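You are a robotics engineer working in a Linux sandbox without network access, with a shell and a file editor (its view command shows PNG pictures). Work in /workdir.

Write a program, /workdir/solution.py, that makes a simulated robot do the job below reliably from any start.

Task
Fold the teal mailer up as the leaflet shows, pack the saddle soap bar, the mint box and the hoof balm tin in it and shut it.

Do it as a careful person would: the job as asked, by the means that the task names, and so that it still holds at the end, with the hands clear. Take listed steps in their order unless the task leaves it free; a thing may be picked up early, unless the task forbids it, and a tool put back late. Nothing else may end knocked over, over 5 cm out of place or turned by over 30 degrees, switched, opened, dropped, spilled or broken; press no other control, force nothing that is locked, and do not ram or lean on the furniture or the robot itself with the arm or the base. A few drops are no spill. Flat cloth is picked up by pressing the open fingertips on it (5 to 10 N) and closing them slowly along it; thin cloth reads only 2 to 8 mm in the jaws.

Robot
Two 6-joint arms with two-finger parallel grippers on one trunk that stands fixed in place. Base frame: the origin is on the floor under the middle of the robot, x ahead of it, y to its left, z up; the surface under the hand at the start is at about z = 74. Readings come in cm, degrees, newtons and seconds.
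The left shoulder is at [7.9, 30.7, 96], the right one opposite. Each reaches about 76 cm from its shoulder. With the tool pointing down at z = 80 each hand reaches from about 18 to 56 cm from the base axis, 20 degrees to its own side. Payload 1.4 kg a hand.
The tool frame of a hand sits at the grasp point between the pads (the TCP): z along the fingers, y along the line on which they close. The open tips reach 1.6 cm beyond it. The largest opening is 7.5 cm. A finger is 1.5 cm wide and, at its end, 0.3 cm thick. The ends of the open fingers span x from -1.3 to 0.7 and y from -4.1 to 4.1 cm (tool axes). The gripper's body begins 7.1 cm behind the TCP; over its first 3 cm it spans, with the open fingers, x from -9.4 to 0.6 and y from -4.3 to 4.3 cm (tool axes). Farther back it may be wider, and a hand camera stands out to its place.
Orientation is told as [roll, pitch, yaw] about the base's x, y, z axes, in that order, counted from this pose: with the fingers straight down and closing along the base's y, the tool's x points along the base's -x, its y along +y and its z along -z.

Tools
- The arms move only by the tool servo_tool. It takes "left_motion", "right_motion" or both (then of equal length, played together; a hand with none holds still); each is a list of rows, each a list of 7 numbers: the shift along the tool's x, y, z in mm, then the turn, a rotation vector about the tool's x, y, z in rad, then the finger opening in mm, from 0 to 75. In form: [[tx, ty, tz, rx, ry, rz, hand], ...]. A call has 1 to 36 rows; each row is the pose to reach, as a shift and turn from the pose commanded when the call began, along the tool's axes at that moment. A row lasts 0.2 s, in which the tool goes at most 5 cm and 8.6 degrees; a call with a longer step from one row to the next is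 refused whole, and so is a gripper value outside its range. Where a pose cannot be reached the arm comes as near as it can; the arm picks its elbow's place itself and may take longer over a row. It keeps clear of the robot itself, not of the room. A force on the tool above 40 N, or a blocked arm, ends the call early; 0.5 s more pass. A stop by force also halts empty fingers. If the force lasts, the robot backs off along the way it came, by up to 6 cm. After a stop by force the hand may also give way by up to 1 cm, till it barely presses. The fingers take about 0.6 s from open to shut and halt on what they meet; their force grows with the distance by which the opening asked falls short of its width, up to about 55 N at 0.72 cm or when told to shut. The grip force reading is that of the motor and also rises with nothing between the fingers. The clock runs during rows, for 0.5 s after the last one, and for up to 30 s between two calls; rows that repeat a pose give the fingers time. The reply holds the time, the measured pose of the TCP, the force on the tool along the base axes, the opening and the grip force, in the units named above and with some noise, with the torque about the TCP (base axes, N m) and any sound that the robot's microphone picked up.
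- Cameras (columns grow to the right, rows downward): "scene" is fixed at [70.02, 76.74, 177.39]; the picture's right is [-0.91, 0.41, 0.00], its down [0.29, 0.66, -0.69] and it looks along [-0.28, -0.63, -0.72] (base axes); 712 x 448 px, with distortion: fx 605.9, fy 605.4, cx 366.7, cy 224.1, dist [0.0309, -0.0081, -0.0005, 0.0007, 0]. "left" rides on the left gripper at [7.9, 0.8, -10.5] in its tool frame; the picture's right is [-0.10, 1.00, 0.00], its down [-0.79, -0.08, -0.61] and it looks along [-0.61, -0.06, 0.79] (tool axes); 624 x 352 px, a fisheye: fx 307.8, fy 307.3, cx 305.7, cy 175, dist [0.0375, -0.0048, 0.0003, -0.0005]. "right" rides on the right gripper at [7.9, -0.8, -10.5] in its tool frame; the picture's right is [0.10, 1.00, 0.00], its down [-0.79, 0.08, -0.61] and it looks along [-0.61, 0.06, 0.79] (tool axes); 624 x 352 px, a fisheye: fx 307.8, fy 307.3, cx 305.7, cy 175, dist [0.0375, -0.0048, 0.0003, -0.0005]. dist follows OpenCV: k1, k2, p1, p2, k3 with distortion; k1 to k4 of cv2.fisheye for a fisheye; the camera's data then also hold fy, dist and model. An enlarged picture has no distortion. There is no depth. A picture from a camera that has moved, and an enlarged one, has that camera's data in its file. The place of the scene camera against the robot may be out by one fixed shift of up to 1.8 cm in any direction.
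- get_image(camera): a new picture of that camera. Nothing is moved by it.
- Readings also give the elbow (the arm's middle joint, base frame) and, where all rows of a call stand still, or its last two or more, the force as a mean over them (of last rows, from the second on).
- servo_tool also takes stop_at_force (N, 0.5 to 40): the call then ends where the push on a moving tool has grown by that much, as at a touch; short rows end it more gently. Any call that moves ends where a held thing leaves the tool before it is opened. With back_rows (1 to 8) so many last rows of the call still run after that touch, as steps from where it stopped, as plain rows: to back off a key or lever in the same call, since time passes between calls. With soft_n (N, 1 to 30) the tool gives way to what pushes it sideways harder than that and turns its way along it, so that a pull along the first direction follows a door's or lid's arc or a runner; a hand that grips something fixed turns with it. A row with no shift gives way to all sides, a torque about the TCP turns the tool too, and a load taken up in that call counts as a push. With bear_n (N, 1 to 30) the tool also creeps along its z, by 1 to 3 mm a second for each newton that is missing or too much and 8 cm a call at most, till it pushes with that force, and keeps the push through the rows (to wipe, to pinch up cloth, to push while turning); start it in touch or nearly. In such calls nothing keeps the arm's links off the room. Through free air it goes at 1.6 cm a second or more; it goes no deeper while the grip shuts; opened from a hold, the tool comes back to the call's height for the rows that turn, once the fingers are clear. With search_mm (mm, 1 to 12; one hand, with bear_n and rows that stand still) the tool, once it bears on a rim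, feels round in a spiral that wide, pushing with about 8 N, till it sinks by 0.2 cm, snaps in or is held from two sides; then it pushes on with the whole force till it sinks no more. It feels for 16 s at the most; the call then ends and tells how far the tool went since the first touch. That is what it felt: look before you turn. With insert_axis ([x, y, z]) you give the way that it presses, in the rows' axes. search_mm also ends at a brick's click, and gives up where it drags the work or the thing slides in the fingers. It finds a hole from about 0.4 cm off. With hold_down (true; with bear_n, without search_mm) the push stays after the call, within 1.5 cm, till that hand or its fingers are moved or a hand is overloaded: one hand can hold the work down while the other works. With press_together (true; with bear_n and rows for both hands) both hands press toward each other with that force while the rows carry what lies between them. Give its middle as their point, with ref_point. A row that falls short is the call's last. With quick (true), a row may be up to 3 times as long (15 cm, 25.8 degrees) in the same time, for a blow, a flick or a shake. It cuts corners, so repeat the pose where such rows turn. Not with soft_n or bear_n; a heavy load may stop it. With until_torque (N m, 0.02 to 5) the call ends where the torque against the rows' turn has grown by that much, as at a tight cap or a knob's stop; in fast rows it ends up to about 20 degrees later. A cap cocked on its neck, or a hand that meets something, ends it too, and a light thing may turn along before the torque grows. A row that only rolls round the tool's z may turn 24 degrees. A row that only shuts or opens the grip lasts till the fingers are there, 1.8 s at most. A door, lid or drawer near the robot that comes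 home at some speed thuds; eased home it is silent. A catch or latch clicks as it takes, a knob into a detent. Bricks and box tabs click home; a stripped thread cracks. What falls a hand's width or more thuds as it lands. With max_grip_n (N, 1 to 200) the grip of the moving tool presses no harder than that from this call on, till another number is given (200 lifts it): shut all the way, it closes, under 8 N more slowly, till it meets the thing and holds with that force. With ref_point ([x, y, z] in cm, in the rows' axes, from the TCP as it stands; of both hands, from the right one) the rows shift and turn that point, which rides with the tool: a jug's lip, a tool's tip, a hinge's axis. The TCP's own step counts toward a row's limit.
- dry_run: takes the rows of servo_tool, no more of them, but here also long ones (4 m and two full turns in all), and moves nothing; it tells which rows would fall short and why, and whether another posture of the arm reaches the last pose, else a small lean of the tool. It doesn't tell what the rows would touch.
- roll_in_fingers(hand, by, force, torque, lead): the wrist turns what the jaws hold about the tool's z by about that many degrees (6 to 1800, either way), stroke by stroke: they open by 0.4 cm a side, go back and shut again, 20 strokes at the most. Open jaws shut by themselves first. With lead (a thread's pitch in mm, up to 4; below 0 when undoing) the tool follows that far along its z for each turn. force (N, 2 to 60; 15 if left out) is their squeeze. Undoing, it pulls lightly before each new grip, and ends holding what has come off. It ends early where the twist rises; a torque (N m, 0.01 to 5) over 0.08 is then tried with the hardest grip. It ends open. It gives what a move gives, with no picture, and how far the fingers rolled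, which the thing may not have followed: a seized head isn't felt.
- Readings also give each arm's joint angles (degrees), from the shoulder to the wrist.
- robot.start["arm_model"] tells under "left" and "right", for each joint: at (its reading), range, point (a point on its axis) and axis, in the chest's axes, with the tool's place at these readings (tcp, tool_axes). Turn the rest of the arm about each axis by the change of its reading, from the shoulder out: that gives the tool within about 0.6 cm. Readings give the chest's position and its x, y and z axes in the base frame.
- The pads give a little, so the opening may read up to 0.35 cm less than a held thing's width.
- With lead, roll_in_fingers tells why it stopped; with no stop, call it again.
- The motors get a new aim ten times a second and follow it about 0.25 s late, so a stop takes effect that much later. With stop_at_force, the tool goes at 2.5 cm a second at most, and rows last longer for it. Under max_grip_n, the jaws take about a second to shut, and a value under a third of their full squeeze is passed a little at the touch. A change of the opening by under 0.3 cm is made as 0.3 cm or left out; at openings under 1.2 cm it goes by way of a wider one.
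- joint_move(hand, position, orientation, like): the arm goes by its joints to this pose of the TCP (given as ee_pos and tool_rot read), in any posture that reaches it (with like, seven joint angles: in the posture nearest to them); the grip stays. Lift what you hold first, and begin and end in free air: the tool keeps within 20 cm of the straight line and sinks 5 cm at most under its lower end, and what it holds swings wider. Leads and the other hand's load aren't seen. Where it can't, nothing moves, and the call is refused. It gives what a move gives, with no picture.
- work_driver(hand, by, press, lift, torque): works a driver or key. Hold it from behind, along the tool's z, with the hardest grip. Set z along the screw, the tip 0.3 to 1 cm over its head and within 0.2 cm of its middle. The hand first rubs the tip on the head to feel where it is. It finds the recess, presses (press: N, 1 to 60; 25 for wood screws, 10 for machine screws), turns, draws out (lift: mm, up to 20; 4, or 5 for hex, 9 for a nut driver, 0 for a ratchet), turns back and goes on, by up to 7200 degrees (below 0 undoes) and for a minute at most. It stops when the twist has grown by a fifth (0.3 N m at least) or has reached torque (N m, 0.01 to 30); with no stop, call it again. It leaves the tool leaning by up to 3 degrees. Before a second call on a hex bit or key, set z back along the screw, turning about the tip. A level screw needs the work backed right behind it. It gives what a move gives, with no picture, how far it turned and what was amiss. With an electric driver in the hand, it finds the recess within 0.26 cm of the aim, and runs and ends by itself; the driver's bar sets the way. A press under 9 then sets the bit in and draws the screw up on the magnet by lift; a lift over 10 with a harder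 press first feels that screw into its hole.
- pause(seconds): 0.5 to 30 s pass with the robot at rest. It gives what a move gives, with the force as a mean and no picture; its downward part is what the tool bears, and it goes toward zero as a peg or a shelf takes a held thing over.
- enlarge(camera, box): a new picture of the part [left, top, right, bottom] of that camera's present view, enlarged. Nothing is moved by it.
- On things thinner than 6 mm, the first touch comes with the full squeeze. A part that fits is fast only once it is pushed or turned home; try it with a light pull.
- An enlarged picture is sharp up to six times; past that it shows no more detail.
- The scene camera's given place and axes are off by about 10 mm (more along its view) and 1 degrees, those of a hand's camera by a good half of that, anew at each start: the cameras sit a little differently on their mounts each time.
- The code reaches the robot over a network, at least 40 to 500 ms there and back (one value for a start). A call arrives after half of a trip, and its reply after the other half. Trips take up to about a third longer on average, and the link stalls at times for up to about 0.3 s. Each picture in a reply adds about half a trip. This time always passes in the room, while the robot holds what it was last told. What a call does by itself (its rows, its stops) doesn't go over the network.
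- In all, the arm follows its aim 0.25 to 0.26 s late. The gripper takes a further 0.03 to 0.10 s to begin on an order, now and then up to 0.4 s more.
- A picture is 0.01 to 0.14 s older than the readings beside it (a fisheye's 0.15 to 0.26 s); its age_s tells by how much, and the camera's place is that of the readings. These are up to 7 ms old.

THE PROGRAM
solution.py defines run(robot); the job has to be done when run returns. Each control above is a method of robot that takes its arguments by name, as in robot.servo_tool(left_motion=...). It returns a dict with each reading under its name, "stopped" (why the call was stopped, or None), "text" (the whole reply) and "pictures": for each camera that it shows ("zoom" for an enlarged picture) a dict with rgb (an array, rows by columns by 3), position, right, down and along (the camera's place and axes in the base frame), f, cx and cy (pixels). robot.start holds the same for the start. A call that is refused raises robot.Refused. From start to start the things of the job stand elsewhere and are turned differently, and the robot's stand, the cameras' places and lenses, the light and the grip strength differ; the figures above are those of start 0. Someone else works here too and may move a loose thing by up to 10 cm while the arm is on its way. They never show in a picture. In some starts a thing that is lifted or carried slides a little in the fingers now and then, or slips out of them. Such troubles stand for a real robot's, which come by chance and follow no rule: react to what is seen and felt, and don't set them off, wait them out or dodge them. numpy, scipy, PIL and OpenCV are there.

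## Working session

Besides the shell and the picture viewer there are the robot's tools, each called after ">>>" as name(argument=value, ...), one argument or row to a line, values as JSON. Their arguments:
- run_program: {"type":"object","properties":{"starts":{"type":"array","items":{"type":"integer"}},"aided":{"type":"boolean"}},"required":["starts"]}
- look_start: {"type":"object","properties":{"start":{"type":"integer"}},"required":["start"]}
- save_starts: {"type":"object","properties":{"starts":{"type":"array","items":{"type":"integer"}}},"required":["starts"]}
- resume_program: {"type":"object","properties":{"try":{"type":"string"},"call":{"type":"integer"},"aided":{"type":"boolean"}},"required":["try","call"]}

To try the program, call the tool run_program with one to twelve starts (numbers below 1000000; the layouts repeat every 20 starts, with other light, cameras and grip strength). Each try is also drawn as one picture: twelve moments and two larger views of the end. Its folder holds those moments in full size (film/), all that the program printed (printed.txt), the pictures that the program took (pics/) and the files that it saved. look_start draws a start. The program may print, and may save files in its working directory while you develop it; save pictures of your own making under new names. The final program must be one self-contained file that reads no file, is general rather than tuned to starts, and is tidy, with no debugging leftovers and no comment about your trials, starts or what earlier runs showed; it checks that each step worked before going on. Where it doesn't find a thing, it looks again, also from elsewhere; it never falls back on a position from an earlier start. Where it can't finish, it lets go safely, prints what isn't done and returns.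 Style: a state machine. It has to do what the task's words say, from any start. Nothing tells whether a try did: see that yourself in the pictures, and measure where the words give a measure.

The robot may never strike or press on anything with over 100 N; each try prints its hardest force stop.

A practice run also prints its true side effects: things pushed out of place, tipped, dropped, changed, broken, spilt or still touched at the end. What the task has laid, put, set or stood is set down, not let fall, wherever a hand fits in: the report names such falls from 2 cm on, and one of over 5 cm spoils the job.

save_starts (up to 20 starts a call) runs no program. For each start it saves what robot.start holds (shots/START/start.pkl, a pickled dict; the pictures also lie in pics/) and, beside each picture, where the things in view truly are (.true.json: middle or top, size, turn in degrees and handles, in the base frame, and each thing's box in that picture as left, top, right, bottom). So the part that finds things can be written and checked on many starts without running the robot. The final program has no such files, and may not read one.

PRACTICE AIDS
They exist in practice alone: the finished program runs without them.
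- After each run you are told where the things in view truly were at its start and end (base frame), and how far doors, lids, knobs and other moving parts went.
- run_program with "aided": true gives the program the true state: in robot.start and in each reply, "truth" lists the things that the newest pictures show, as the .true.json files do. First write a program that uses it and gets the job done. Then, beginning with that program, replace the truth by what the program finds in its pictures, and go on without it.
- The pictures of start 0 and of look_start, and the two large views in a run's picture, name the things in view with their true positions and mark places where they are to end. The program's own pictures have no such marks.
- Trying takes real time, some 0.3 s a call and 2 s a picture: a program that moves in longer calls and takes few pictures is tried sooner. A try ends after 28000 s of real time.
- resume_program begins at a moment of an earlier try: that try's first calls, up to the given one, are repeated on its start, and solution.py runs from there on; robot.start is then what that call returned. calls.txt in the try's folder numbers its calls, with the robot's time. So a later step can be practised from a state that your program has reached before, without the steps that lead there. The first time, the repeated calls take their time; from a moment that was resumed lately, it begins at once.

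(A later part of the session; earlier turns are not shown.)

```bash
cd /workdir; cat src/d_moves.py
```

```text
# ---------------------------------------------------------------- strokes

NO_PUSH = np.zeros(3)
OUTER_PAD = vec(0, -3.75, 1.6)
CORNER = vec(0.7, 0, 1.6)
SQUARE = Mailer({'x': 38.5, 'y': 0, 'yaw': -90})
STRADDLE = tool(90, (-30, 0))
HELD_SLOPE = 80     # of the lid while a hand holds it
HALF_ROLLED = 55    # degrees of curl in a side wall
SET_TIME = 7        # s for which a crease is held bent, so that it springs back less


def swing(out, up, angle):
    """A flap's direction and its normal, once it is turned by angle from out toward up."""
    return cosd(angle) * out + sind(angle) * up, cosd(angle) * up - sind(angle) * out


def steps(first, last, step):
    return np.linspace(first, last, 1 + int(np.ceil(abs(last - first) / step)))


class Moves:
    """The strokes that fold the card. Their poses are told in the mailer's frame as for the right hand,
    by the place of the tool's point that does the work, and are mirrored for the left hand."""

    def __init__(self, rig, mailer):
        self.rig, self.mailer = rig, mailer

    def placed(self, hand, pose, mailer=None):
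        mailer, side = mailer or self.mailer, SIDE[hand]
        mirror, at = vec(side, 1, 1), pose.at * vec(1, side, 1)
        R = mailer.R @ (mirror[:, None] * pose.R * vec(1, side, 1))
        return Pose(mailer.world(mirror * pose.tip) - R @ (at - TIP), R, pose.gap, mailer.R @ (mirror * pose.push), at)

    def go(self, hand, *poses, **options):
        self.rig.move({hand: [self.placed(hand, pose) for pose in poses]}, **options)

    def where(self, hand):
        pose = self.rig.at(hand)
        return self.mailer.local(pose.tip + pose.R @ (self.rig.hands[hand].pose.at - TIP)) * vec(SIDE[hand], 1, 1)

    def shut(self, hand, force=200):
        """Shuts the jaws where they are and gives the width that they hold."""
        self.rig.move({hand: [self.rig.hands[hand].pose._replace(gap=0)]}, speed=4, rest=3, max_grip_n=force)
        return self.rig.at(hand).gap

    def pinch(self, hand, what):
        """Shuts the jaws on one layer of card, once the hand has got to where it was sent."""
        if np.linalg.norm(self.rig.at(hand).tip - self.rig.hands[hand].pose.tip) > 1.8 or not 0.05 < self.shut(hand) < 0.7:
            raise Setback(f'the {what} is not in the fingers')

    def hold(self, hand, x, y, force=22, above=5, lean=(-38, 0), brace=0.0):
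        """Presses the fingertips on card that lies flat; brace is the share that pushes toward the other hand."""
        def pose(z, push=0):
            return Pose(vec(x, y, z), tool(90, lean), 0, -push * vec(brace, 0, 1))

        self.go(hand, pose(above), pose(2))
        self.go(hand, pose(0.5), pose(0.5), pose(0.4, force), speed=0.5, rest=1)

    @staticmethod
    def astride_front(gap, away=0.0, height=3.0, push=0.0):
        return Pose(vec(4, -HALF_DEPTH - CARD, height) - away * STRADDLE[:, 2], STRADDLE, gap, -push * EZ)

    def clasp(self, hand, force=18, height=1.8, opening=5.5):
        """Pinches the front wall, which holds it upright and draws the mailer to the jaws' middle, and presses it down."""
        self.go(hand, self.astride_front(opening, 9, height))
        self.go(hand, self.astride_front(opening, 0, height), self.astride_front(2, 0, height), speed=1.2)
        self.pinch(hand, 'front wall')
        x, y, _ = self.mailer.world((self.where(hand) - self.astride_front(0).tip) * EY)
        self.mailer = self.mailer.but({'x': x, 'y': y})
        self.go(hand, self.astride_front(0, 0, height, force), rest=1)

    def tilt(self, hand, angle=5):
        """Rolls the clasped mailer toward this hand, so that its far side flap lifts; gives the pose before."""
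        before, turn = self.rig.hands[hand].pose, rot(self.mailer.R[:, 1], SIDE[hand] * angle)
        pivot = self.mailer.world(SIDE[hand] * HALF_WIDTH * EX)
        self.rig.move({hand: [before._replace(push=NO_PUSH), Pose(pivot + turn @ (before.tip - pivot), turn @ before.R)]},
                      turn=2, rest=1)
        return before

    def unclasp(self, hand, opening=5):
        pose = self.rig.hands[hand].pose._replace(push=NO_PUSH)
        free = pose._replace(gap=opening)
        self.rig.move({hand: [pose, free, free, free._replace(tip=free.tip - 9 * free.R[:, 2])]}, speed=1.5)

    def let_go(self, hand, rise=5):
        pose = self.rig.hands[hand].pose._replace(push=NO_PUSH)
        self.rig.move({hand: [pose, pose._replace(tip=pose.tip + rise * EZ)]})

    def drag(self, goal, spots):
        """Slides the mailer to goal under both hands' fingertips, each on the handiest of the spots on its side."""
        way = [self.mailer.toward(goal, part) for part in np.linspace(0, 1, 5)]

        def press(hand, spot, mailer, z=CARD, force=0, pull=NO_PUSH):
            R = self.placed(hand, Pose(EX, tool(80, (-24, 4))), SQUARE).R
            return Pose(mailer.world(vec(SIDE[hand] * spot[0], spot[1], z)), R, 0, pull - force * EZ)

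        def handiness(hand, spot):
            poses = [press(hand, spot, mailer) for mailer in way]
            return min(self.rig.hands[hand].ease(*poses), 25, *(2 * (-SIDE[hand] * pose.tip[1]) + 10 for pose in poses))

        chosen = {hand: max(spots, key=lambda spot: handiness(hand, spot)) for hand in HANDS}

        def run(*stages, **options):
            self.rig.move({hand: [press(hand, spot, *stage) for stage in stages] for hand, spot in chosen.items()},
                          **options)

        def pulled(hand, spot):
            pull = 3 * unit(press(hand, spot, way[-1]).tip - press(hand, spot, way[0]).tip)
            return [press(hand, spot, mailer, CARD, 5, pull) for mailer in way]

        def lags(mailer):
            return np.array([press(hand, spot, mailer).tip - self.rig.at(hand).tip for hand, spot in chosen.items()]) * vec(1, 1, 0)

        run((way[0], 14), (way[0], 5), (way[0], 2.5), speed=3)
        run((way[0], CARD), (way[0], CARD, 5), speed=0.6, rest=1)
        landing = lags(way[0])
        self.rig.move({hand: pulled(hand, spot) for hand, spot in chosen.items()}, speed=0.7, turn=2, rest=2)
        for _ in range(3):
            left = np.clip(lags(way[-1]) - landing, -1.2, 1.2)
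            if np.abs(left).max() > 0.35:
                self.rig.move({hand: [arm.pose._replace(tip=arm.pose.tip + lag)]
                               for (hand, arm), lag in zip(self.rig.hands.items(), left)}, speed=0.4, rest=2)
        self.mailer = way[-1]
        run((way[-1], CARD), (way[-1], 12), speed=2)

    def drag_by_wall(self, hand, goal):
        """Slides the mailer to goal by its front wall."""
        self.clasp(hand, force=2, height=3, opening=4)
        held = self.rig.hands[hand].pose
        tip, R = self.mailer.local(held.tip), self.mailer.R.T @ held.R
        way = [self.mailer.toward(goal, part) for part in np.linspace(0, 1, 5)]
        self.rig.move({hand: [held._replace(tip=mailer.world(tip), R=mailer.R @ R) for mailer in way]},
                      speed=0.7, turn=2, rest=2)
        self.mailer = way[-1]
        self.unclasp(hand)

    def scoop(self, hand, hinge, length, lean, peak, press=7):
        """Presses a pad against a flat flap's cut edge and carries that edge up along its arc."""
        def pose(place, push=NO_PUSH):
            return Pose(place, tool(0, lean), 3.5, push, TIP - 1.75 * EY)

        def arc(angle):
            push = -press * swing(EX, EZ, angle / 2)[0] + min(angle / 6, 1.5) * EZ
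            return pose(hinge + length * swing(EX, EZ, angle)[0], push)

        landing = hinge + (length + 0.7) * EX
        self.go(hand, pose(landing + 3 * EZ))
        self.go(hand, pose(landing + EZ), pose(landing + 0.2 * EZ), pose(landing + 0.2 * EZ, -3 * EZ),
                speed=0.6, rest=2)
        hinge = hinge + self.where(hand)[2] * EZ
        self.go(hand, pose(arc(0).tip, -2 * EX - 3 * EZ), pose(arc(0).tip, -press * EX - 3 * EZ), arc(0), speed=0.3)
        for angle in steps(16, peak + 26, 5):
            self.go(hand, arc(angle), speed=0.3, rest=1)
            out, _, up = self.where(hand) - hinge
            if up > length * sind(peak) or np.hypot(out, up) < length - 2:
                break
        self.go(hand, pose(arc(peak).tip), pose(landing + 0.7 * EX + up * EZ), speed=1)
        return np.hypot(out, up) > length - 2

    def scoop_wing(self, hand):
        return self.scoop(hand, vec(WING_HINGE, 17.2, 0), WING_END - WING_HINGE, (-10, 15), 24)

    @staticmethod
    def shovel(hinge, angle, push=0.0, x=6.8):
        """The lower pad under the lid, which is raised by angle about the crease at Y = hinge."""
        along, normal = swing(EY, EZ, angle)
        R = rot(EX, angle / 3) @ rot(EZ, -12) @ tool(0, (-70 - min(angle / 6, 5), 0))
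        return Pose(vec(x, hinge, 0.3) + (13.3 - hinge) * along, R, 7.5, push * normal, OUTER_PAD)

    def slide_under_lid(self, hand):
        start, end = self.shovel(0, 0, x=14.5), self.shovel(0, 0, x=6.5)
        self.go(hand, Pose(vec(18, 13, 6), tool(0, (-35, 15)), 7.5), start._replace(tip=start.tip + vec(1, 0, 4)))
        self.go(hand, start, start._replace(push=-EZ), speed=1, rest=1)
        self.go(hand, end._replace(push=-EZ - 2 * EX), speed=0.7, rest=1)

    def tip_base(self, hand):
        """With the front wall held down, raises all the rest and so breaks the front crease."""
        self.go(hand, *(self.shovel(-HALF_DEPTH, angle, min(angle / 4, 2)) for angle in steps(0, 56, 4)),
                speed=1.4, rest=2)
        self.go(hand, *(self.shovel(-HALF_DEPTH, angle) for angle in steps(56, 0, 7)), speed=2.4)

    def raise_back_wall(self, hand):
        self.go(hand, *(self.shovel(HALF_DEPTH, angle, min(angle / 2, 3.5)) for angle in steps(0, 74, 5)),
                speed=0.8, rest=2)
        self.go(hand, *(self.shovel(HALF_DEPTH, angle) for angle in steps(70, 25, 15)),
                self.shovel(HALF_DEPTH, 25, x=17), speed=1.8)

    def bend_back_wall(self, hand, press=15):
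        """Takes the raised lid in the jaws and carries it forward and down, upright as it is. That sets the
        back wall upright and leaves the lid leaning back, out of the way."""
        def pose(wall, lid, gap, push=NO_PUSH, away=0.0):
            R = rot(EX, max(lid, 70) - 90) @ tool(90, (-64, 0))
            foot, up = vec(6.8, HALF_DEPTH, CARD / 2), swing(EY, EZ, wall)[0]
            tip = foot + HEIGHT * up + 3.7 * swing(EY, EZ, lid)[0] + max(gap - CARD, 0) / 2 * R[:, 1] - away * R[:, 2]
            return Pose(foot + 4 * up, R, gap, push, TIP + R.T @ (foot + 4 * up - tip))

        def carry(wall, force):
            return pose(wall, 75, 0, force * swing(EY, EZ, wall + 15)[1])

        start = min(self.mailer['back'] + self.mailer['lid'] / 4, 76) - 16
        self.go(hand, self.shovel(HALF_DEPTH, start, x=17))
        self.go(hand, self.shovel(HALF_DEPTH, start), speed=1.5)
        self.go(hand, *(self.shovel(HALF_DEPTH, angle, 2.5) for angle in steps(start + 6, 76, 6)), speed=1, rest=1)
        self.go(hand, pose(82, 82, 7.5, -EY), pose(82, 82, 2, -EY), speed=1.2, rest=1)
        self.pinch(hand, 'lid')
        self.go(hand, *(carry(wall, 7) for wall in steps(95, 140, 7)), carry(148, press), speed=0.5, rest=1)
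        self.rig.wait(SET_TIME)
        self.go(hand, *(carry(wall, 0) for wall in steps(145, 100, 15)), speed=1)
        self.go(hand, pose(100, 75, 1)._replace(gap=7.5), rest=1)
        self.go(hand, pose(100, 82, 1, away=9)._replace(gap=7.5), speed=2)

    def right_back_wall(self, hand):
        """Pushes the back wall upright again after the ears have tipped it out."""
        def pose(angle, push=0.0, behind=0.0, away=0.0):
            along, normal = swing(EY, EZ, angle)
            place = vec(7.2 + away, HALF_DEPTH + behind, CARD / 2) + 4 * along - 0.8 * normal
            return Pose(place, rot(EZ, -8) @ tool(0, (-70, 0)), 0, push * normal)

        start = self.mailer['back'] - 15
        self.go(hand, pose(start, 0, 0.7, 6.8), rest=2)
        self.go(hand, pose(start, 0, 0.7), speed=1.2, rest=1)
        self.go(hand, pose(85, 1), pose(99, 2), speed=0.8, rest=8)
        self.go(hand, pose(70), pose(70, 0, 0, 8.3), speed=1.5)

    def bend_front_wall(self, hand, press=12):
        """Takes the raised edge on the finger's side, then bends the wall over with the tip till it has set."""
        hinge, rest = vec(3, -HALF_DEPTH, CARD / 2), min(self.mailer['front'], 70)

        def pose(angle, push=5.2):
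            along, normal = swing(-EY, EZ, angle)
            if angle < 80:
                place, push = hinge + (FRONT_END - HALF_DEPTH) * along - vec(0, 0.65, 2), 0.6 * push * EY
            else:
                place = hinge + 4.6 * along - np.interp(angle, (100, 150), (0.5, 0.25)) * normal
                push = push * swing(-EY, EZ, angle - 10)[1]
            return Pose(np.maximum(place, vec(-99, -99, 0.7)), tool(90, (-38, 8)), 0, push)

        first, last = pose(rest, 0), pose(72, 0)
        self.go(hand, first._replace(tip=first.tip + vec(0, -1.2, 2.5)), speed=1.5)
        self.go(hand, first._replace(tip=first.tip - 1.2 * EY), speed=0.5, rest=1)
        self.go(hand, first, *map(pose, steps(rest, 140, 6)), speed=0.7, rest=2)
        self.go(hand, pose(149, press), speed=0.7)
        self.rig.wait(SET_TIME)
        self.go(hand, *(pose(angle, 0) for angle in steps(146, 72, 12)), last._replace(tip=last.tip + 6 * EZ),
                speed=1.2)

    def fold_ear(self, hand, wall):
        """Circles the ear's hinge with the fingertip, low down, where the push tips the wall least."""
        back = 1 if wall == 'back' else -1
        up, inward = swing(back * EY, EZ, self.mailer[wall])
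        hinge = vec(EAR_HINGE, back * HALF_DEPTH, CARD / 2) + 2.0 * up
        rest = min(self.mailer[f'{hand} {wall} ear'], 40)

        def pose(angle, push=0.0, away=0.0):
            along, normal = swing(EX, inward, angle)
            R = rot(EZ, -np.interp(angle, (40, 130), (0, 20 + 20 * back))) @ tool(0, (-61, 0))
            radius = np.interp(angle, (0, 40, 110, 150), (3.2, 2.4, 2.4, 3.1))
            return Pose(hinge + radius * along - 0.6 * normal - away * R[:, 2], R, 0, push * normal)

        behind = pose(rest - 35)
        behind = behind._replace(tip=behind.tip + (min(rest, 0) / 25 - 0.9 - 0.3 * back) * inward)
        self.go(hand, behind._replace(tip=behind.tip - 7 * behind.R[:, 2]))
        self.go(hand, behind, speed=1.5, rest=1)
        self.go(hand, *(pose(angle, np.interp(angle, (30, 110), (0.8, 1.7))) for angle in steps(rest - 10, 161 + 3 * back, 12)),
                speed=0.8)
        self.rig.wait(SET_TIME / 2)
        self.go(hand, *map(pose, steps(150, 65, 20)), pose(65, 0, 8), speed=1.5)

    @staticmethod
    def side_wall(outer, inner, reach):
        """The point on the inner wall's underside at reach from its hinge, and the way into the card there,
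        with the outer wall at the angle outer and the inner one at the angle inner to the table."""
        along, normal = swing(EX, EZ, inner)
        corner = (vec(HALF_WIDTH, 0, CARD / 2) + (TOP_HINGE - HALF_WIDTH) * swing(EX, EZ, outer)[0]
                  + (INNER_HINGE - TOP_HINGE) * swing(EX, EZ, max(0.72 * outer + 0.28 * inner, min(inner - 50, 180)))[0])
        return corner + reach * along - CARD / 2 * normal, normal

    def raise_side(self, hand):
        """Slides the lower finger under the side flap while the other hand tilts the mailer, and stands it up."""
        def pose(outer, inner, push=0.0, away=0.0):
            place, normal = self.side_wall(outer, inner, 2.5)
            R = rot(EY, 68) @ tool(0, (0, 20))
            return Pose(np.maximum(place + vec(away, 0, 0), vec(-99, -99, 0.5)), R, 7.5, push * normal, OUTER_PAD)

        start = pose(0, 0, away=5)
        self.go(hand, start._replace(tip=start.tip + 4 * EZ))
        self.go(hand, start, speed=1.2)
        level = self.tilt(OTHER[hand])
        self.go(hand, pose(0, 0), speed=1, rest=1)
        self.rig.move({OTHER[hand]: [level._replace(push=NO_PUSH), level]})
        self.go(hand, *(pose(angle, 1.1 * angle, min(angle / 10, 1.2)) for angle in steps(5, 90, 8)), speed=1.1, rest=2)
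        self.go(hand, pose(90, 120, 1.5), speed=1.1, rest=2)
        self.go(hand, pose(90, 100), pose(70, 80), pose(45, 55), pose(45, 55, away=7.5), speed=2)

    def lift_side(self, hand):
        """Sets a side wall that is already half rolled upright, with the outer fingertip."""
        def pose(outer, push=0.0, away=0.0):
            along, normal = swing(EX, EZ, outer)
            R = rot(EY, np.interp(outer, (30, 90), (66, 45))) @ tool(0, (0, 20))
            return Pose(HALF_WIDTH * EX + 4.5 * along - CARD / 2 * normal - away * R[:, 2], R, 6, push * normal, TIP - 3 * EY)

        start = np.clip(self.mailer[f'{hand} outer'] - 20, 12, 65)
        self.go(hand, pose(start, 0, 6))
        self.go(hand, pose(start), speed=1.2, rest=1)
        self.go(hand, *(pose(outer, 1.2) for outer in steps(start + 8, 90, 8)), speed=0.8, rest=2)

    def roll_side(self, hand):
        """One fingertip leads the inner wall over and down while the other holds the outer wall up."""
        def pose(outer, inner, load=1.0, away=0.0):
            place = self.side_wall(outer, inner, np.interp(inner, (130, 170, 215, 240), (2.2, 1.5, 1.5, 2.3)))[0]
            lean = min((270 - inner) / 2, 60)
            gap = (HALF_WIDTH + CARD / 2 - place[0]) / cosd(lean) if inner >= 150 else 3.4
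            push = vec(np.interp(inner, (85, 115, 150, 180), (-1.3, -3.3, -1.8, 0.7)), 0,
                       np.interp(inner, (100, 120, 155, 225, 245), (0, -1.7, -5.5, -6, 0)))
            return Pose(place + away * EX, rot(EY, lean) @ tool(0, (0, 20)), gap, load * push, TIP + gap / 2 * EY)

        if self.curl(hand) > HALF_ROLLED:
            self.lift_side(hand)
            start = min(90 + self.curl(hand), 215)
            self.go(hand, pose(90, start, 0), speed=0.5, turn=4)
        else:
            self.raise_side(hand)
            start = 118
            self.go(hand, pose(48, 60, 0, 6), rest=1)
            self.go(hand, pose(48, 60, 0), pose(70, 85), pose(89, 110), speed=1.2, rest=2)
        self.go(hand, *(pose(90, inner) for inner in steps(start, 235, 8)), speed=0.6, turn=4, rest=1)
        if self.where(hand)[0] > EAR_HINGE - 0.6:
            raise Setback('the inner wall did not roll over')

    def curl(self, hand):
        """The angle by which a side's inner wall is turned against its outer wall."""
        return self.mailer[f'{hand} top'] + self.mailer[f'{hand} inner']

    def pinch_side(self, inner, lean, reach=4.6, squeeze=0.0, press=0.0):
        """The side wall between the fingers, with the inner fingertip low and the outer finger on its ridge."""
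        place, across = self.side_wall(90, inner, reach)[0], swing(EX, EZ, lean)[0]
        ridge = vec(HALF_WIDTH + CARD / 2, 0, HEIGHT + CARD / 2)
        gap = max((ridge - place) @ across, (ridge - place)[0] / cosd(lean))
        return Pose(place + gap / 2 * across, rot(EY, -lean) @ tool(0, (0, 20)), gap - squeeze, -press * EZ)

    def lock_side(self, hand, press=11, lean=16):
        """Lifts the inner wall's tab along the floor as the jaws close, then draws it down into its slot."""
        self.go(hand, self.pinch_side(238, -8, 3), self.pinch_side(240, 5, 4), self.pinch_side(243, lean),
                speed=0.6, turn=4, rest=1)
        self.go(hand, self.pinch_side(250, lean), *(self.pinch_side(inner, lean, squeeze=0.2, press=3) for inner in (258, 270)),
                speed=0.4, rest=2)
        self.go(hand, self.pinch_side(270, 0, squeeze=press / 55, press=press), turn=3, rest=4)

    def palm_side(self, hand):
        """With the side wall still between the fingers, leans the hand over and presses its palm on the ridge."""
        def pose(z, gap, push=0.0):
            return Pose(vec(EAR_HINGE, -3.8, HEIGHT + z), tool(0, (0, 45)), gap, -push * EZ, vec(0.6, 0, -7.1))

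        clicks = self.rig.clicks
        self.go(hand, self.pinch_side(250, -3, 3.5), pose(1.9, 1.7), speed=0.5, turn=4, rest=2)
        self.go(hand, pose(0.5, 1.5), pose(0.5, 1.5, 10), speed=0.5, rest=2)
        for push in (10, 17, 23):
            self.go(hand, pose(0.5, 0.8, push), speed=0.5, rest=5)
            if self.rig.clicks > clicks:
                break

    def seat_tab(self, hand):
        """Comes astride a rolled side wall anew and draws its tab along the floor till it is over the slot."""
        wide = self.pinch_side(270, 10, squeeze=-2.5)
        self.go(hand, wide._replace(tip=wide.tip - 9 * wide.R[:, 2]))
        self.go(hand, wide, speed=1.2, rest=1)
        self.go(hand, self.pinch_side(270, 10, squeeze=0.3), speed=0.4, rest=4)
        self.go(hand, self.pinch_side(270, 6, squeeze=0.3, press=11), turn=3, rest=4)
        self.unclasp(hand, 7.5)

    def press_ridge(self, hand):
        """Presses on a rolled side wall, harder step by step, till its tab clicks home."""
        def pose(z, push=0):
            return Pose(vec(8.6, 0, HEIGHT + z), tool(90, (4, 10)), 0, -push * EZ)

        clicks = self.rig.clicks
        self.go(hand, pose(5), rest=1)
        self.go(hand, pose(1), pose(0.3), speed=0.8)
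        for push in (6, 12, 17, 22):
            self.go(hand, pose(0.3, push), speed=0.8, rest=3)
            if self.rig.clicks > clicks or self.where(hand)[2] < HEIGHT - 1.2:
                break
        self.let_go(hand)

    def on_lid(self, x, reach, ahead=0.0):
        """The point at reach from the lid's hinge and so far ahead of its inner face."""
        up, inward = swing(EY, EZ, self.mailer['back'] + self.mailer['lid'])
        hinge = vec(x, HALF_DEPTH, CARD / 2) + HEIGHT * swing(EY, EZ, self.mailer['back'])[0]
        return hinge + reach * up + ahead * inward

    def lid_turn(self, more=0.0):
        """The turn from an upright lid to the lid as it leans."""
        return rot(EX, self.mailer['back'] + self.mailer['lid'] - 90 + more)

    def holding_lid(self, slope, gap=0.0, ahead=0.0, push=0.0, press=0.0, away=0.0):
        """The fingers astride the open lid's side, with the lid at that slope."""
        R = rot(EX, max(slope, HELD_SLOPE) - 90) @ tool(90, (-66, 0))
        along, normal = swing(EY, EZ, slope)
        return Pose(self.on_lid(6.6, 0) + 5.2 * along + ahead * normal - away * R[:, 2], R, gap, push * normal - press * along)

    def clasp_lid(self, hand):
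        """Takes the open lid between the fingers from the side and holds it nearly upright."""
        start = min(self.mailer['back'] + self.mailer['lid'], HELD_SLOPE)
        self.go(hand, self.holding_lid(start, 7.5, away=10))
        self.go(hand, self.holding_lid(start, 7.5), speed=1.5)
        self.go(hand, *(self.holding_lid(slope, 4, 1.8, 2.5) for slope in steps(start, HELD_SLOPE + 8, 8)),
                self.holding_lid(HELD_SLOPE, 2), speed=1)
        self.pinch(hand, 'lid')
        self.mailer = self.mailer.but({'lid': HELD_SLOPE - self.mailer['back']})

    def stand_lid(self, hand):
        """Presses the mailer down by the clasped lid and bends that past the upright, so that it stays standing."""
        self.go(hand, self.holding_lid(HELD_SLOPE, press=6), self.holding_lid(103, push=1, press=6), speed=0.6, turn=4, rest=8)
        self.go(hand, self.holding_lid(88, press=3), self.holding_lid(88), speed=0.8, turn=4)

    def circle(self, hand, pose, hinge, axis, angle, peak, force, **options):
        """Leads a flap round its hinge along pose(angle, push). Each step starts from where the flap is felt
        to be, and the push grows where it lags. Gives the angle that it reached."""
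        for _ in range(12):
            goal = min(angle + 30, peak + 4)
            self.go(hand, pose((angle + goal) / 2, force), pose(goal, force), speed=1.2, turn=6, rest=1, **options)
            wanted, found = (np.cross(axis, place - hinge) for place in (pose(goal, force).tip, self.where(hand)))
            lag = np.degrees(np.arctan2(np.cross(found, wanted) @ axis, found @ wanted))
            angle, force = goal - lag, np.clip(force + 0.13 * lag, 1, 13)
            if angle > peak - 5:
                break
        return angle

    def fold_tuck(self, hand, peak):
        """The rear finger's pad leads the tuck flap over, then its tip bends it on and down. The other hand
        holds the lid, which still gives a little."""
        hinge, slope = self.on_lid(0.5, LID_LENGTH), self.mailer['back'] + self.mailer['lid']

        def pose(angle, push=0.0, behind=0.0, away=0.0):
            along, normal = swing(EY, EZ, slope + angle)
            R = rot(EX, np.clip(slope + angle, 85, 158) - 90) @ tool(90, (-45, 0))
            place = hinge + 3.5 * along - (behind + CARD / 2) * normal + 0.16 * push * normal[1] * EY - away * R[:, 2]
            return Pose(place, R, 4.5, push * normal, CORNER - 2.25 * EY)

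        rest = min(self.mailer['tuck'], 70)
        self.go(hand, pose(rest, 0, 2.1, 7))
        self.go(hand, pose(rest, 0, 2.1), speed=1.5, rest=1)
        self.go(hand, pose(rest), *(pose(angle, 5) for angle in steps(rest + 12, 85, 10)), speed=0.5, turn=4)
        self.circle(hand, pose, hinge, EX, 85, peak, 5)
        self.rig.wait(SET_TIME)
        self.go(hand, *map(pose, steps(peak - 10, 82, 15)), pose(82, 0, 1.5), pose(82, 0, 1.5, 7), speed=1.5)

    def fold_wing(self, hand, peak, give, follow=0.0):
        """Circles the wing's hinge with the fingertip. The lid follows forward by so much at first,
        and gives way backward at the end."""
        turn, rest = self.lid_turn(), min(self.mailer[f'{hand} wing'], 50)

        def pose(angle, push=0.0, away=0.0):
            along, normal = swing(EX, -turn[:, 1], angle)
            R = rot(turn[:, 2], -np.interp(angle, (40, 130), (8, 42))) @ tool(0, (-72, 0))
            hinge = self.on_lid(WING_HINGE, 5.2, np.interp(angle, (rest - 10, rest + 15, 110, 160), (0, follow, follow, -give)))
            place = hinge + np.interp(angle, (45, 80, 105, 135), (4, 3.4, 3.4, 4)) * along - 0.15 * normal
            return Pose(place - away * R[:, 2], R, 0, push * normal, CORNER)

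        self.go(hand, pose(rest - 30, away=7))
        self.go(hand, pose(rest - 30), speed=1.5, rest=1)
        self.circle(hand, pose, self.on_lid(WING_HINGE, 5.2, follow), -turn[:, 2], rest - 5, peak, 2.2)
        self.rig.wait(SET_TIME / 2)
        self.go(hand, *map(pose, steps(peak - 10, 65, 20)), pose(65, 0, 8), speed=1.5)

    def ease_wing(self, hand):
        """Closes the jaws loosely round a wing that leans in, and so sets it square: else it would land on the goods."""
        def pose(x, gap, away=0.0):
            R = tool(0, (0, 66))
            return Pose(self.on_lid(x, 5, 3.8) - away * R[:, 2], R, gap)

        self.go(hand, Pose(vec(14, -6, 16), tool(20, (-10, 45)), 4.5), pose(7.5, 4.5, 5))
        self.go(hand, pose(7.5, 4.5), speed=1.2, rest=1)
        self.go(hand, pose(WING_HINGE + 0.3, 0.9), speed=0.3, rest=3)
        self.go(hand, pose(WING_HINGE + 0.1, 3.5), speed=0.6, rest=1)
        self.go(hand, pose(WING_HINGE + 0.1, 3.5, 5), Pose(vec(14, -6, 16), tool(20, (-10, 45)), 4.5), speed=2)

    @staticmethod
    def on_closing_lid(opening, back_from_edge=0.0):
        """A point on the lid's middle line, with the lid at that angle above the rim."""
        return vec(0.5, HALF_DEPTH, HEIGHT + CARD / 2) + (LID_LENGTH - back_from_edge) * swing(-EY, EZ, opening)[0]

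    def opening(self):
        """The lid's angle above the rim."""
        return 180 - self.mailer['back'] - self.mailer['lid']

    def take_lid(self, hand):
        """One fingertip levels the tuck flap, bends it well in with a push toward the lid's hinge,
        and draws the lid over; then the jaws pinch the two."""
        def pose(opening, tuck, gap, push=NO_PUSH, off=0.0):
            opening = min(opening, self.opening())
            along, normal = swing(EY, EZ, 180 - opening + tuck)
            place = self.on_closing_lid(opening) + 3.4 * along - (0.15 + off) * normal
            R = rot(EX, np.interp(opening, (35, 60, 70, 100), (25, 0, 0, 8))) @ tool(90, (-35, 0))
            return Pose(place, R, gap, push, CORNER + gap / 2 * EY)

        rest, push = self.mailer['tuck'], vec(0, 1, -4.2)
        self.go(hand, pose(180, rest, 6, off=3))
        self.go(hand, pose(180, rest, 6, off=0.8), speed=0.8, rest=1)
        self.go(hand, pose(rest + 18, rest + 12, 6, 0.3 * push), pose(96, 110, 5.5, push), speed=0.4, rest=1)
        self.go(hand, pose(80, 120, 4.8, push), pose(70, 124, 3.7, push), speed=0.4, rest=1)
        self.go(hand, pose(63, 134, 2.8, -4.5 * EZ), speed=0.3, rest=2)

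    def pressing_lid(self, opening, force, lean=-8, gap=5):
        """The rear finger on the lid."""
        place = self.on_closing_lid(opening, 3.3) + 0.15 * EZ
        return Pose(place, rot(EX, lean) @ tool(90, (-35, 0)), gap, -force * EZ, CORNER - gap / 2 * EY)

    def lower_lid(self, hand):
        """Carries the pinched tuck flap in behind the front wall, and leaves the lid under the rear finger."""
        def pinch(opening):
            R = rot(EX, 65 - opening) @ tool(90, (-35, 0))
            place = self.on_closing_lid(opening) + 3.15 * swing(EY, EZ, -opening - 23)[0]
            return Pose(place, R, 2.8, -4.5 * EZ, CORNER)

        self.go(hand, *map(pinch, steps(min(self.opening(), 60), 24, 6)), speed=0.4, turn=2.5, rest=1)
        self.go(hand, self.pressing_lid(23, 4, 36, 3.4), self.pressing_lid(21, 4, 15, 4.5), self.pressing_lid(17, 4),
                speed=0.5, turn=4)

    def press_lid(self, hand, force):
        self.go(hand, self.pressing_lid(8, 5), self.pressing_lid(0, 8), self.pressing_lid(0, force), speed=0.4)
        self.rig.wait(SET_TIME)
        self.let_go(hand)
```

```bash
cd /workdir; cat src/e_items.py
```

```text
# ---------------------------------------------------------------- finding a way

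GRIP_FORCE = 10
GRIP_HEIGHT = 0.6       # of the fingertips above what the thing lies on
CARRY_HEIGHT = 2.8
LEANS = (12, 20, 28, 35)
NO_LOAD = np.zeros((0, 4))
FINGER = [(-0.2, 1.2, 0.4), (-0.5, -0.4, 0.7), (-0.2, -2.4, 0.9), (-2, -2.4, 0.9), (-0.4, -4.6, 1), (-4.6, -4.6, 1), (-7.4, -6, 1)]
Grasp = namedtuple('Grasp', 'hand heading lean gap')


def over(centre, grasp, height, gap, back=0.0):
    """The pose at a thing that lies along the heading, with the tips leaning that way; back is along the fingers."""
    R = rot(EZ, grasp.heading - 90) @ tool(0, (0, grasp.lean))
    return Pose(vec(*centre[:2], TABLE + GRIP_HEIGHT + height) - back * R[:, 2], R, gap)


def bearing(hand, point):
    """The direction from the arm's foot to the point."""
    x, y, _ = (point - arm_base(SIDE[hand])).T
    return np.degrees(np.arctan2(y, x))


def hand_for(point):
    return 'left' if point[1] > 0 else 'right'


def footprint(item, centre, heading):
    """Points all over a thing that lies there."""
    grid = np.array([(x * item.length, y * item.width, 0) for x in np.linspace(-0.5, 0.5, 5) for y in (-0.5, 0, 0.5)])
    return centre[..., None, :] + grid @ rot(EZ, -heading)


def card_samples(step=1.2):
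    """Points all over the card: panel number and place on the flat blank."""
    ticks = np.arange(-TUCK_END, TUCK_END, step)
    grid = np.array([(x, y, CARD / 2) for x in ticks for y in ticks])
    grid = grid[panel_at(grid) >= 0]
    return np.r_[panel_at(grid), RIM_PANEL[::4]], np.vstack([grid, RIM_POINT[::4]])


CARD_PANEL, CARD_POINT = card_samples()


def hand_balls(gap):
    return np.vstack([HULL, [(x, y * (gap / 2 + 0.7 * radius), z, radius) for x, z, radius in FINGER for y in (-1, 1)],
                      [(x, y, -8.6, 1.5) for x in (-7.9, -4.4, -0.9) for y in (-2.8, 2.8)], (3.2, 0, -12, 0.8)])


def line(first, last):
    return [between(first, last, part) for part in steps(0, 1, 2.5 / max(np.linalg.norm(last.tip - first.tip), 2.5))[1:]]


class Surroundings:
    """What a hand has to keep clear of: the mailer, loose things and whatever stands behind the free table top."""

    def __init__(self, arms, mailer, spots, ground):
        self.arms, self.ground = arms, ground
        self.tree = KDTree(np.vstack([mailer.place(CARD_PANEL, CARD_POINT)] + [
            footprint(item, spot.centre + item.height * EZ, spot.heading) for item, spot in spots.items()]))

    def distance(self, points):
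        distance, index = self.tree.query(points)
        return distance - 0.6 * (index < len(CARD_POINT))

    def clearance(self, poses, load=NO_LOAD):
        """How far the hand and its load (balls in the tool's frame) keep clear in each pose."""
        held = 2 * load[:, 1].max(initial=0)
        balls = np.array([np.vstack([hand_balls(max(pose.gap, held)), load]) for pose in poses])
        centres = np.array([pose.tip + (own[:, :3] - TIP) @ pose.R.T for pose, own in zip(poses, balls)])
        height = centres[..., 2] - TABLE
        gaps = [self.distance(centres), on_map(self.ground.room, centres) + 1 + 0.3 * height,
                np.where(balls[..., 2] < -5, height - 0.5, np.inf)]
        return (np.min(gaps, 0) - balls[..., 3]).min(1)

    def ease(self, hand, poses):
        return min(self.arms[hand].ease(*poses), 4 * (self.clearance(poses).min() - 0.6), 12)

    def route(self, hand, goal, lowest=0.0, load=NO_LOAD):
        """A clear path to goal: the direct one, or else one by way of higher up and farther out."""
        arm = self.arms[hand]

        def path(height, out_first, out_last):
            first, last = (pose._replace(tip=vec(*pose.tip[:2], max(pose.tip[2], TABLE + height)) - out * arm.side * EY)
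                           for pose, out in ((arm.pose, out_first), (goal, out_last)))
            return [first, *arm.sweep(last, first), goal]

        def cost(detour):
            corners = path(*detour)
            poses = [pose for leg in zip([arm.pose] + corners, corners) for pose in line(*leg)]
            lack = np.maximum(2.7 - self.clearance(poses, load), 0)
            return (lack ** 2).sum() + 5 * max(-arm.ease(*corners[:-1]), 0) + np.dot(detour, (0.5 if len(load) else 0.15, 0.15, 0.15))

        if cost((lowest, 0, 0)) - 0.5 * lowest < 1:
            return path(lowest, 0, 0)
        return path(*min(((lowest + rise, *outs) for rise in (0, 6, 12, 20)
                          for outs in ((0, 0), (8, 0), (0, 8), (8, 8), (16, 0), (16, 16))), key=cost))

    def grasp(self, item, spot, leans):
        """The handiest way to grip the thing where it lies, or None."""
        hand = hand_for(spot.centre)
        outward = bearing(hand, spot.centre)
        headings = outward + np.arange(-90, 91, 30) if item.length == item.width else spot.heading + vec(0, 180)

        def merit(grasp):
            ease = self.ease(hand, [over(spot.centre, grasp, rise, grasp.gap, back)
                                    for rise, back in ((0, 0), (0, 8), (4, 0), (5, 8))])
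            return ease + 3 * grasp.gap - grasp.lean / 10 - abs(wrap(grasp.heading - outward)) / 30 if ease > 0 else -np.inf

        best = max((Grasp(hand, heading, lean, gap) for heading in headings for lean in leans
                    for gap in (7.5, item.width + 1.6)), key=merit)
        return best if np.isfinite(merit(best)) else None

    def slide(self, item, spot, leans):
        """A clear way along which to slide the thing, if may be to where it can be gripped."""
        def cost(way):
            covered = footprint(item, spot.centre + np.outer(np.linspace(0.25, 1, 4), way), spot.heading)
            lack = (np.maximum(2 - self.distance(covered + item.height / 2 * EZ).min(1), 0).sum()
                    + 3 * max(2 - on_map(self.ground.table, covered[-1]).min(), 0))
            goal = spot.centre + way
            reach = np.linalg.norm((goal - arm_base(SIDE[hand_for(goal)]))[:2])
            return 10 * lack + abs(reach - 42) + 15 * (lack > 1 or not self.grasp(item, spot._replace(centre=goal), leans))

        return min((length * swing(EX, EY, angle)[0] for length in (6, 12) for angle in range(0, 360, 24)), key=cost)


# ---------------------------------------------------------------- carrying

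class Carrier:
    """Takes the loose things up, carries them and sets them down."""

    def __init__(self, rig):
        self.rig = rig

    def travel(self, hand, path):
        self.rig.move({hand: path}, speed=3.5, turn=7, rest=4)

    def hover(self, grasp, spot, around):
        self.travel(grasp.hand, around.route(grasp.hand, over(spot.centre, grasp, 0, grasp.gap, 8), 11))

    def reach_round(self, grasp, spot):
        self.rig.move({grasp.hand: [over(spot.centre, grasp, 0, grasp.gap, back) for back in (2.5, 1.5, 0.9, 0.4, 0)]},
                      speed=1.4, rest=3)

    def back_off(self, hand):
        pose = self.rig.hands[hand].pose
        self.rig.move({hand: [pose._replace(tip=pose.tip + 3 * EZ - 4 * pose.R[:, 2])]}, rest=3)

    def take(self, item, grasp, spot):
        """Grips the thing and lifts it a little."""
        self.rig.move({grasp.hand: [over(spot.centre, grasp, 0, min(item.width + 2.2, grasp.gap))]}, speed=1.4)
        self.rig.move({grasp.hand: [over(spot.centre, grasp, 0, 0)]}, speed=4, rest=3, max_grip_n=GRIP_FORCE)
        self.rig.laden = grasp.hand
        self.check_hold(item, grasp.hand)
        self.rig.move({grasp.hand: [over(spot.centre, grasp, CARRY_HEIGHT, 0)]}, speed=1.2)
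        self.check_hold(item, grasp.hand)

    def check_hold(self, item, hand):
        if not -0.7 < self.rig.at(hand).gap - item.width < 0.5:
            raise Setback(f'the {item.name} is not in the fingers')

    def carry(self, item, grasp, centre, around):
        """Brings the held thing low over centre."""
        goal = over(centre, grasp, CARRY_HEIGHT, 0)
        load = (footprint(item, goal.tip, grasp.heading) - goal.tip) @ goal.R + TIP
        self.travel(grasp.hand, around.route(grasp.hand, goal, load=np.c_[load, np.full(len(load), 0.5)]))
        self.check_hold(item, grasp.hand)

    def set_down(self, item, grasp, centre, floor=0.0, slide=NO_PUSH):
        """Lowers the thing at centre, slides it on by so much, and lets go."""
        def pose(gap, rise=0.0, back=0.0, slid=1):
            return over(centre + slid * slide, grasp, floor + rise, gap, back)

        self.check_hold(item, grasp.hand)
        self.rig.move({grasp.hand: [pose(0, 2.5, slid=0), pose(0, 0.7, slid=0), pose(0, 0.4), pose(0),
                                    pose(0)._replace(push=-1.5 * EZ)]}, speed=1, rest=2)
        self.rig.laden = None
        self.rig.move({grasp.hand: [pose(item.width + 0.9)]}, speed=4, rest=3)
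        self.rig.move({grasp.hand: [pose(item.width + 0.9, 2.5), pose(item.width + 0.9, 2.5, 6)]}, speed=1.5, rest=4)

    def put_aside(self, hand):
        """Lowers what the hand may still hold till it lies on something, and lets go."""
        pose = self.rig.hands[hand].pose
        self.rig.laden = None
        if self.rig.at(hand).gap > 1:
            self.rig.move({hand: [pose._replace(tip=vec(*pose.tip[:2], TABLE + GRIP_HEIGHT))]}, speed=1, rest=2)

    def fetch(self, item, spot, way, around):
        """Slides a thing along that way under a fingertip; gives the hand that did it."""
        hand, top = hand_for(spot.centre), spot.centre + item.height * EZ

        def poses(R, start=top):
            return [Pose(start + 2 * EZ - 5 * R[:, 2], R), Pose(start + 2 * EZ, R), Pose(start, R, 0, -6 * EZ),
                    *(Pose(start + part * way, R, 0, 3 * unit(way) - 6 * EZ) for part in (0.05, 0.5, 1)),
                    Pose(start + way, R), Pose(start + way + 3 * EZ - 5 * R[:, 2], R)]

        R = max((rot(EZ, bearing(hand, top) - 90 + swerve) @ tool(yaw, (0, lean)) for swerve in (0, 45, -45)
                 for lean in (15, 30, 0, 45, -15, 60) for yaw in (0, 60, -60, 90, -90)), key=lambda R: around.ease(hand, poses(R)))
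        self.travel(hand, around.route(hand, poses(R)[0], 11))
        self.rig.move({hand: poses(R)[1:3]}, speed=0.6, rest=2)
        self.rig.move({hand: poses(R, vec(*top[:2], self.rig.at(hand).tip[2]))[3:]}, speed=0.8, rest=3)
        return hand
```

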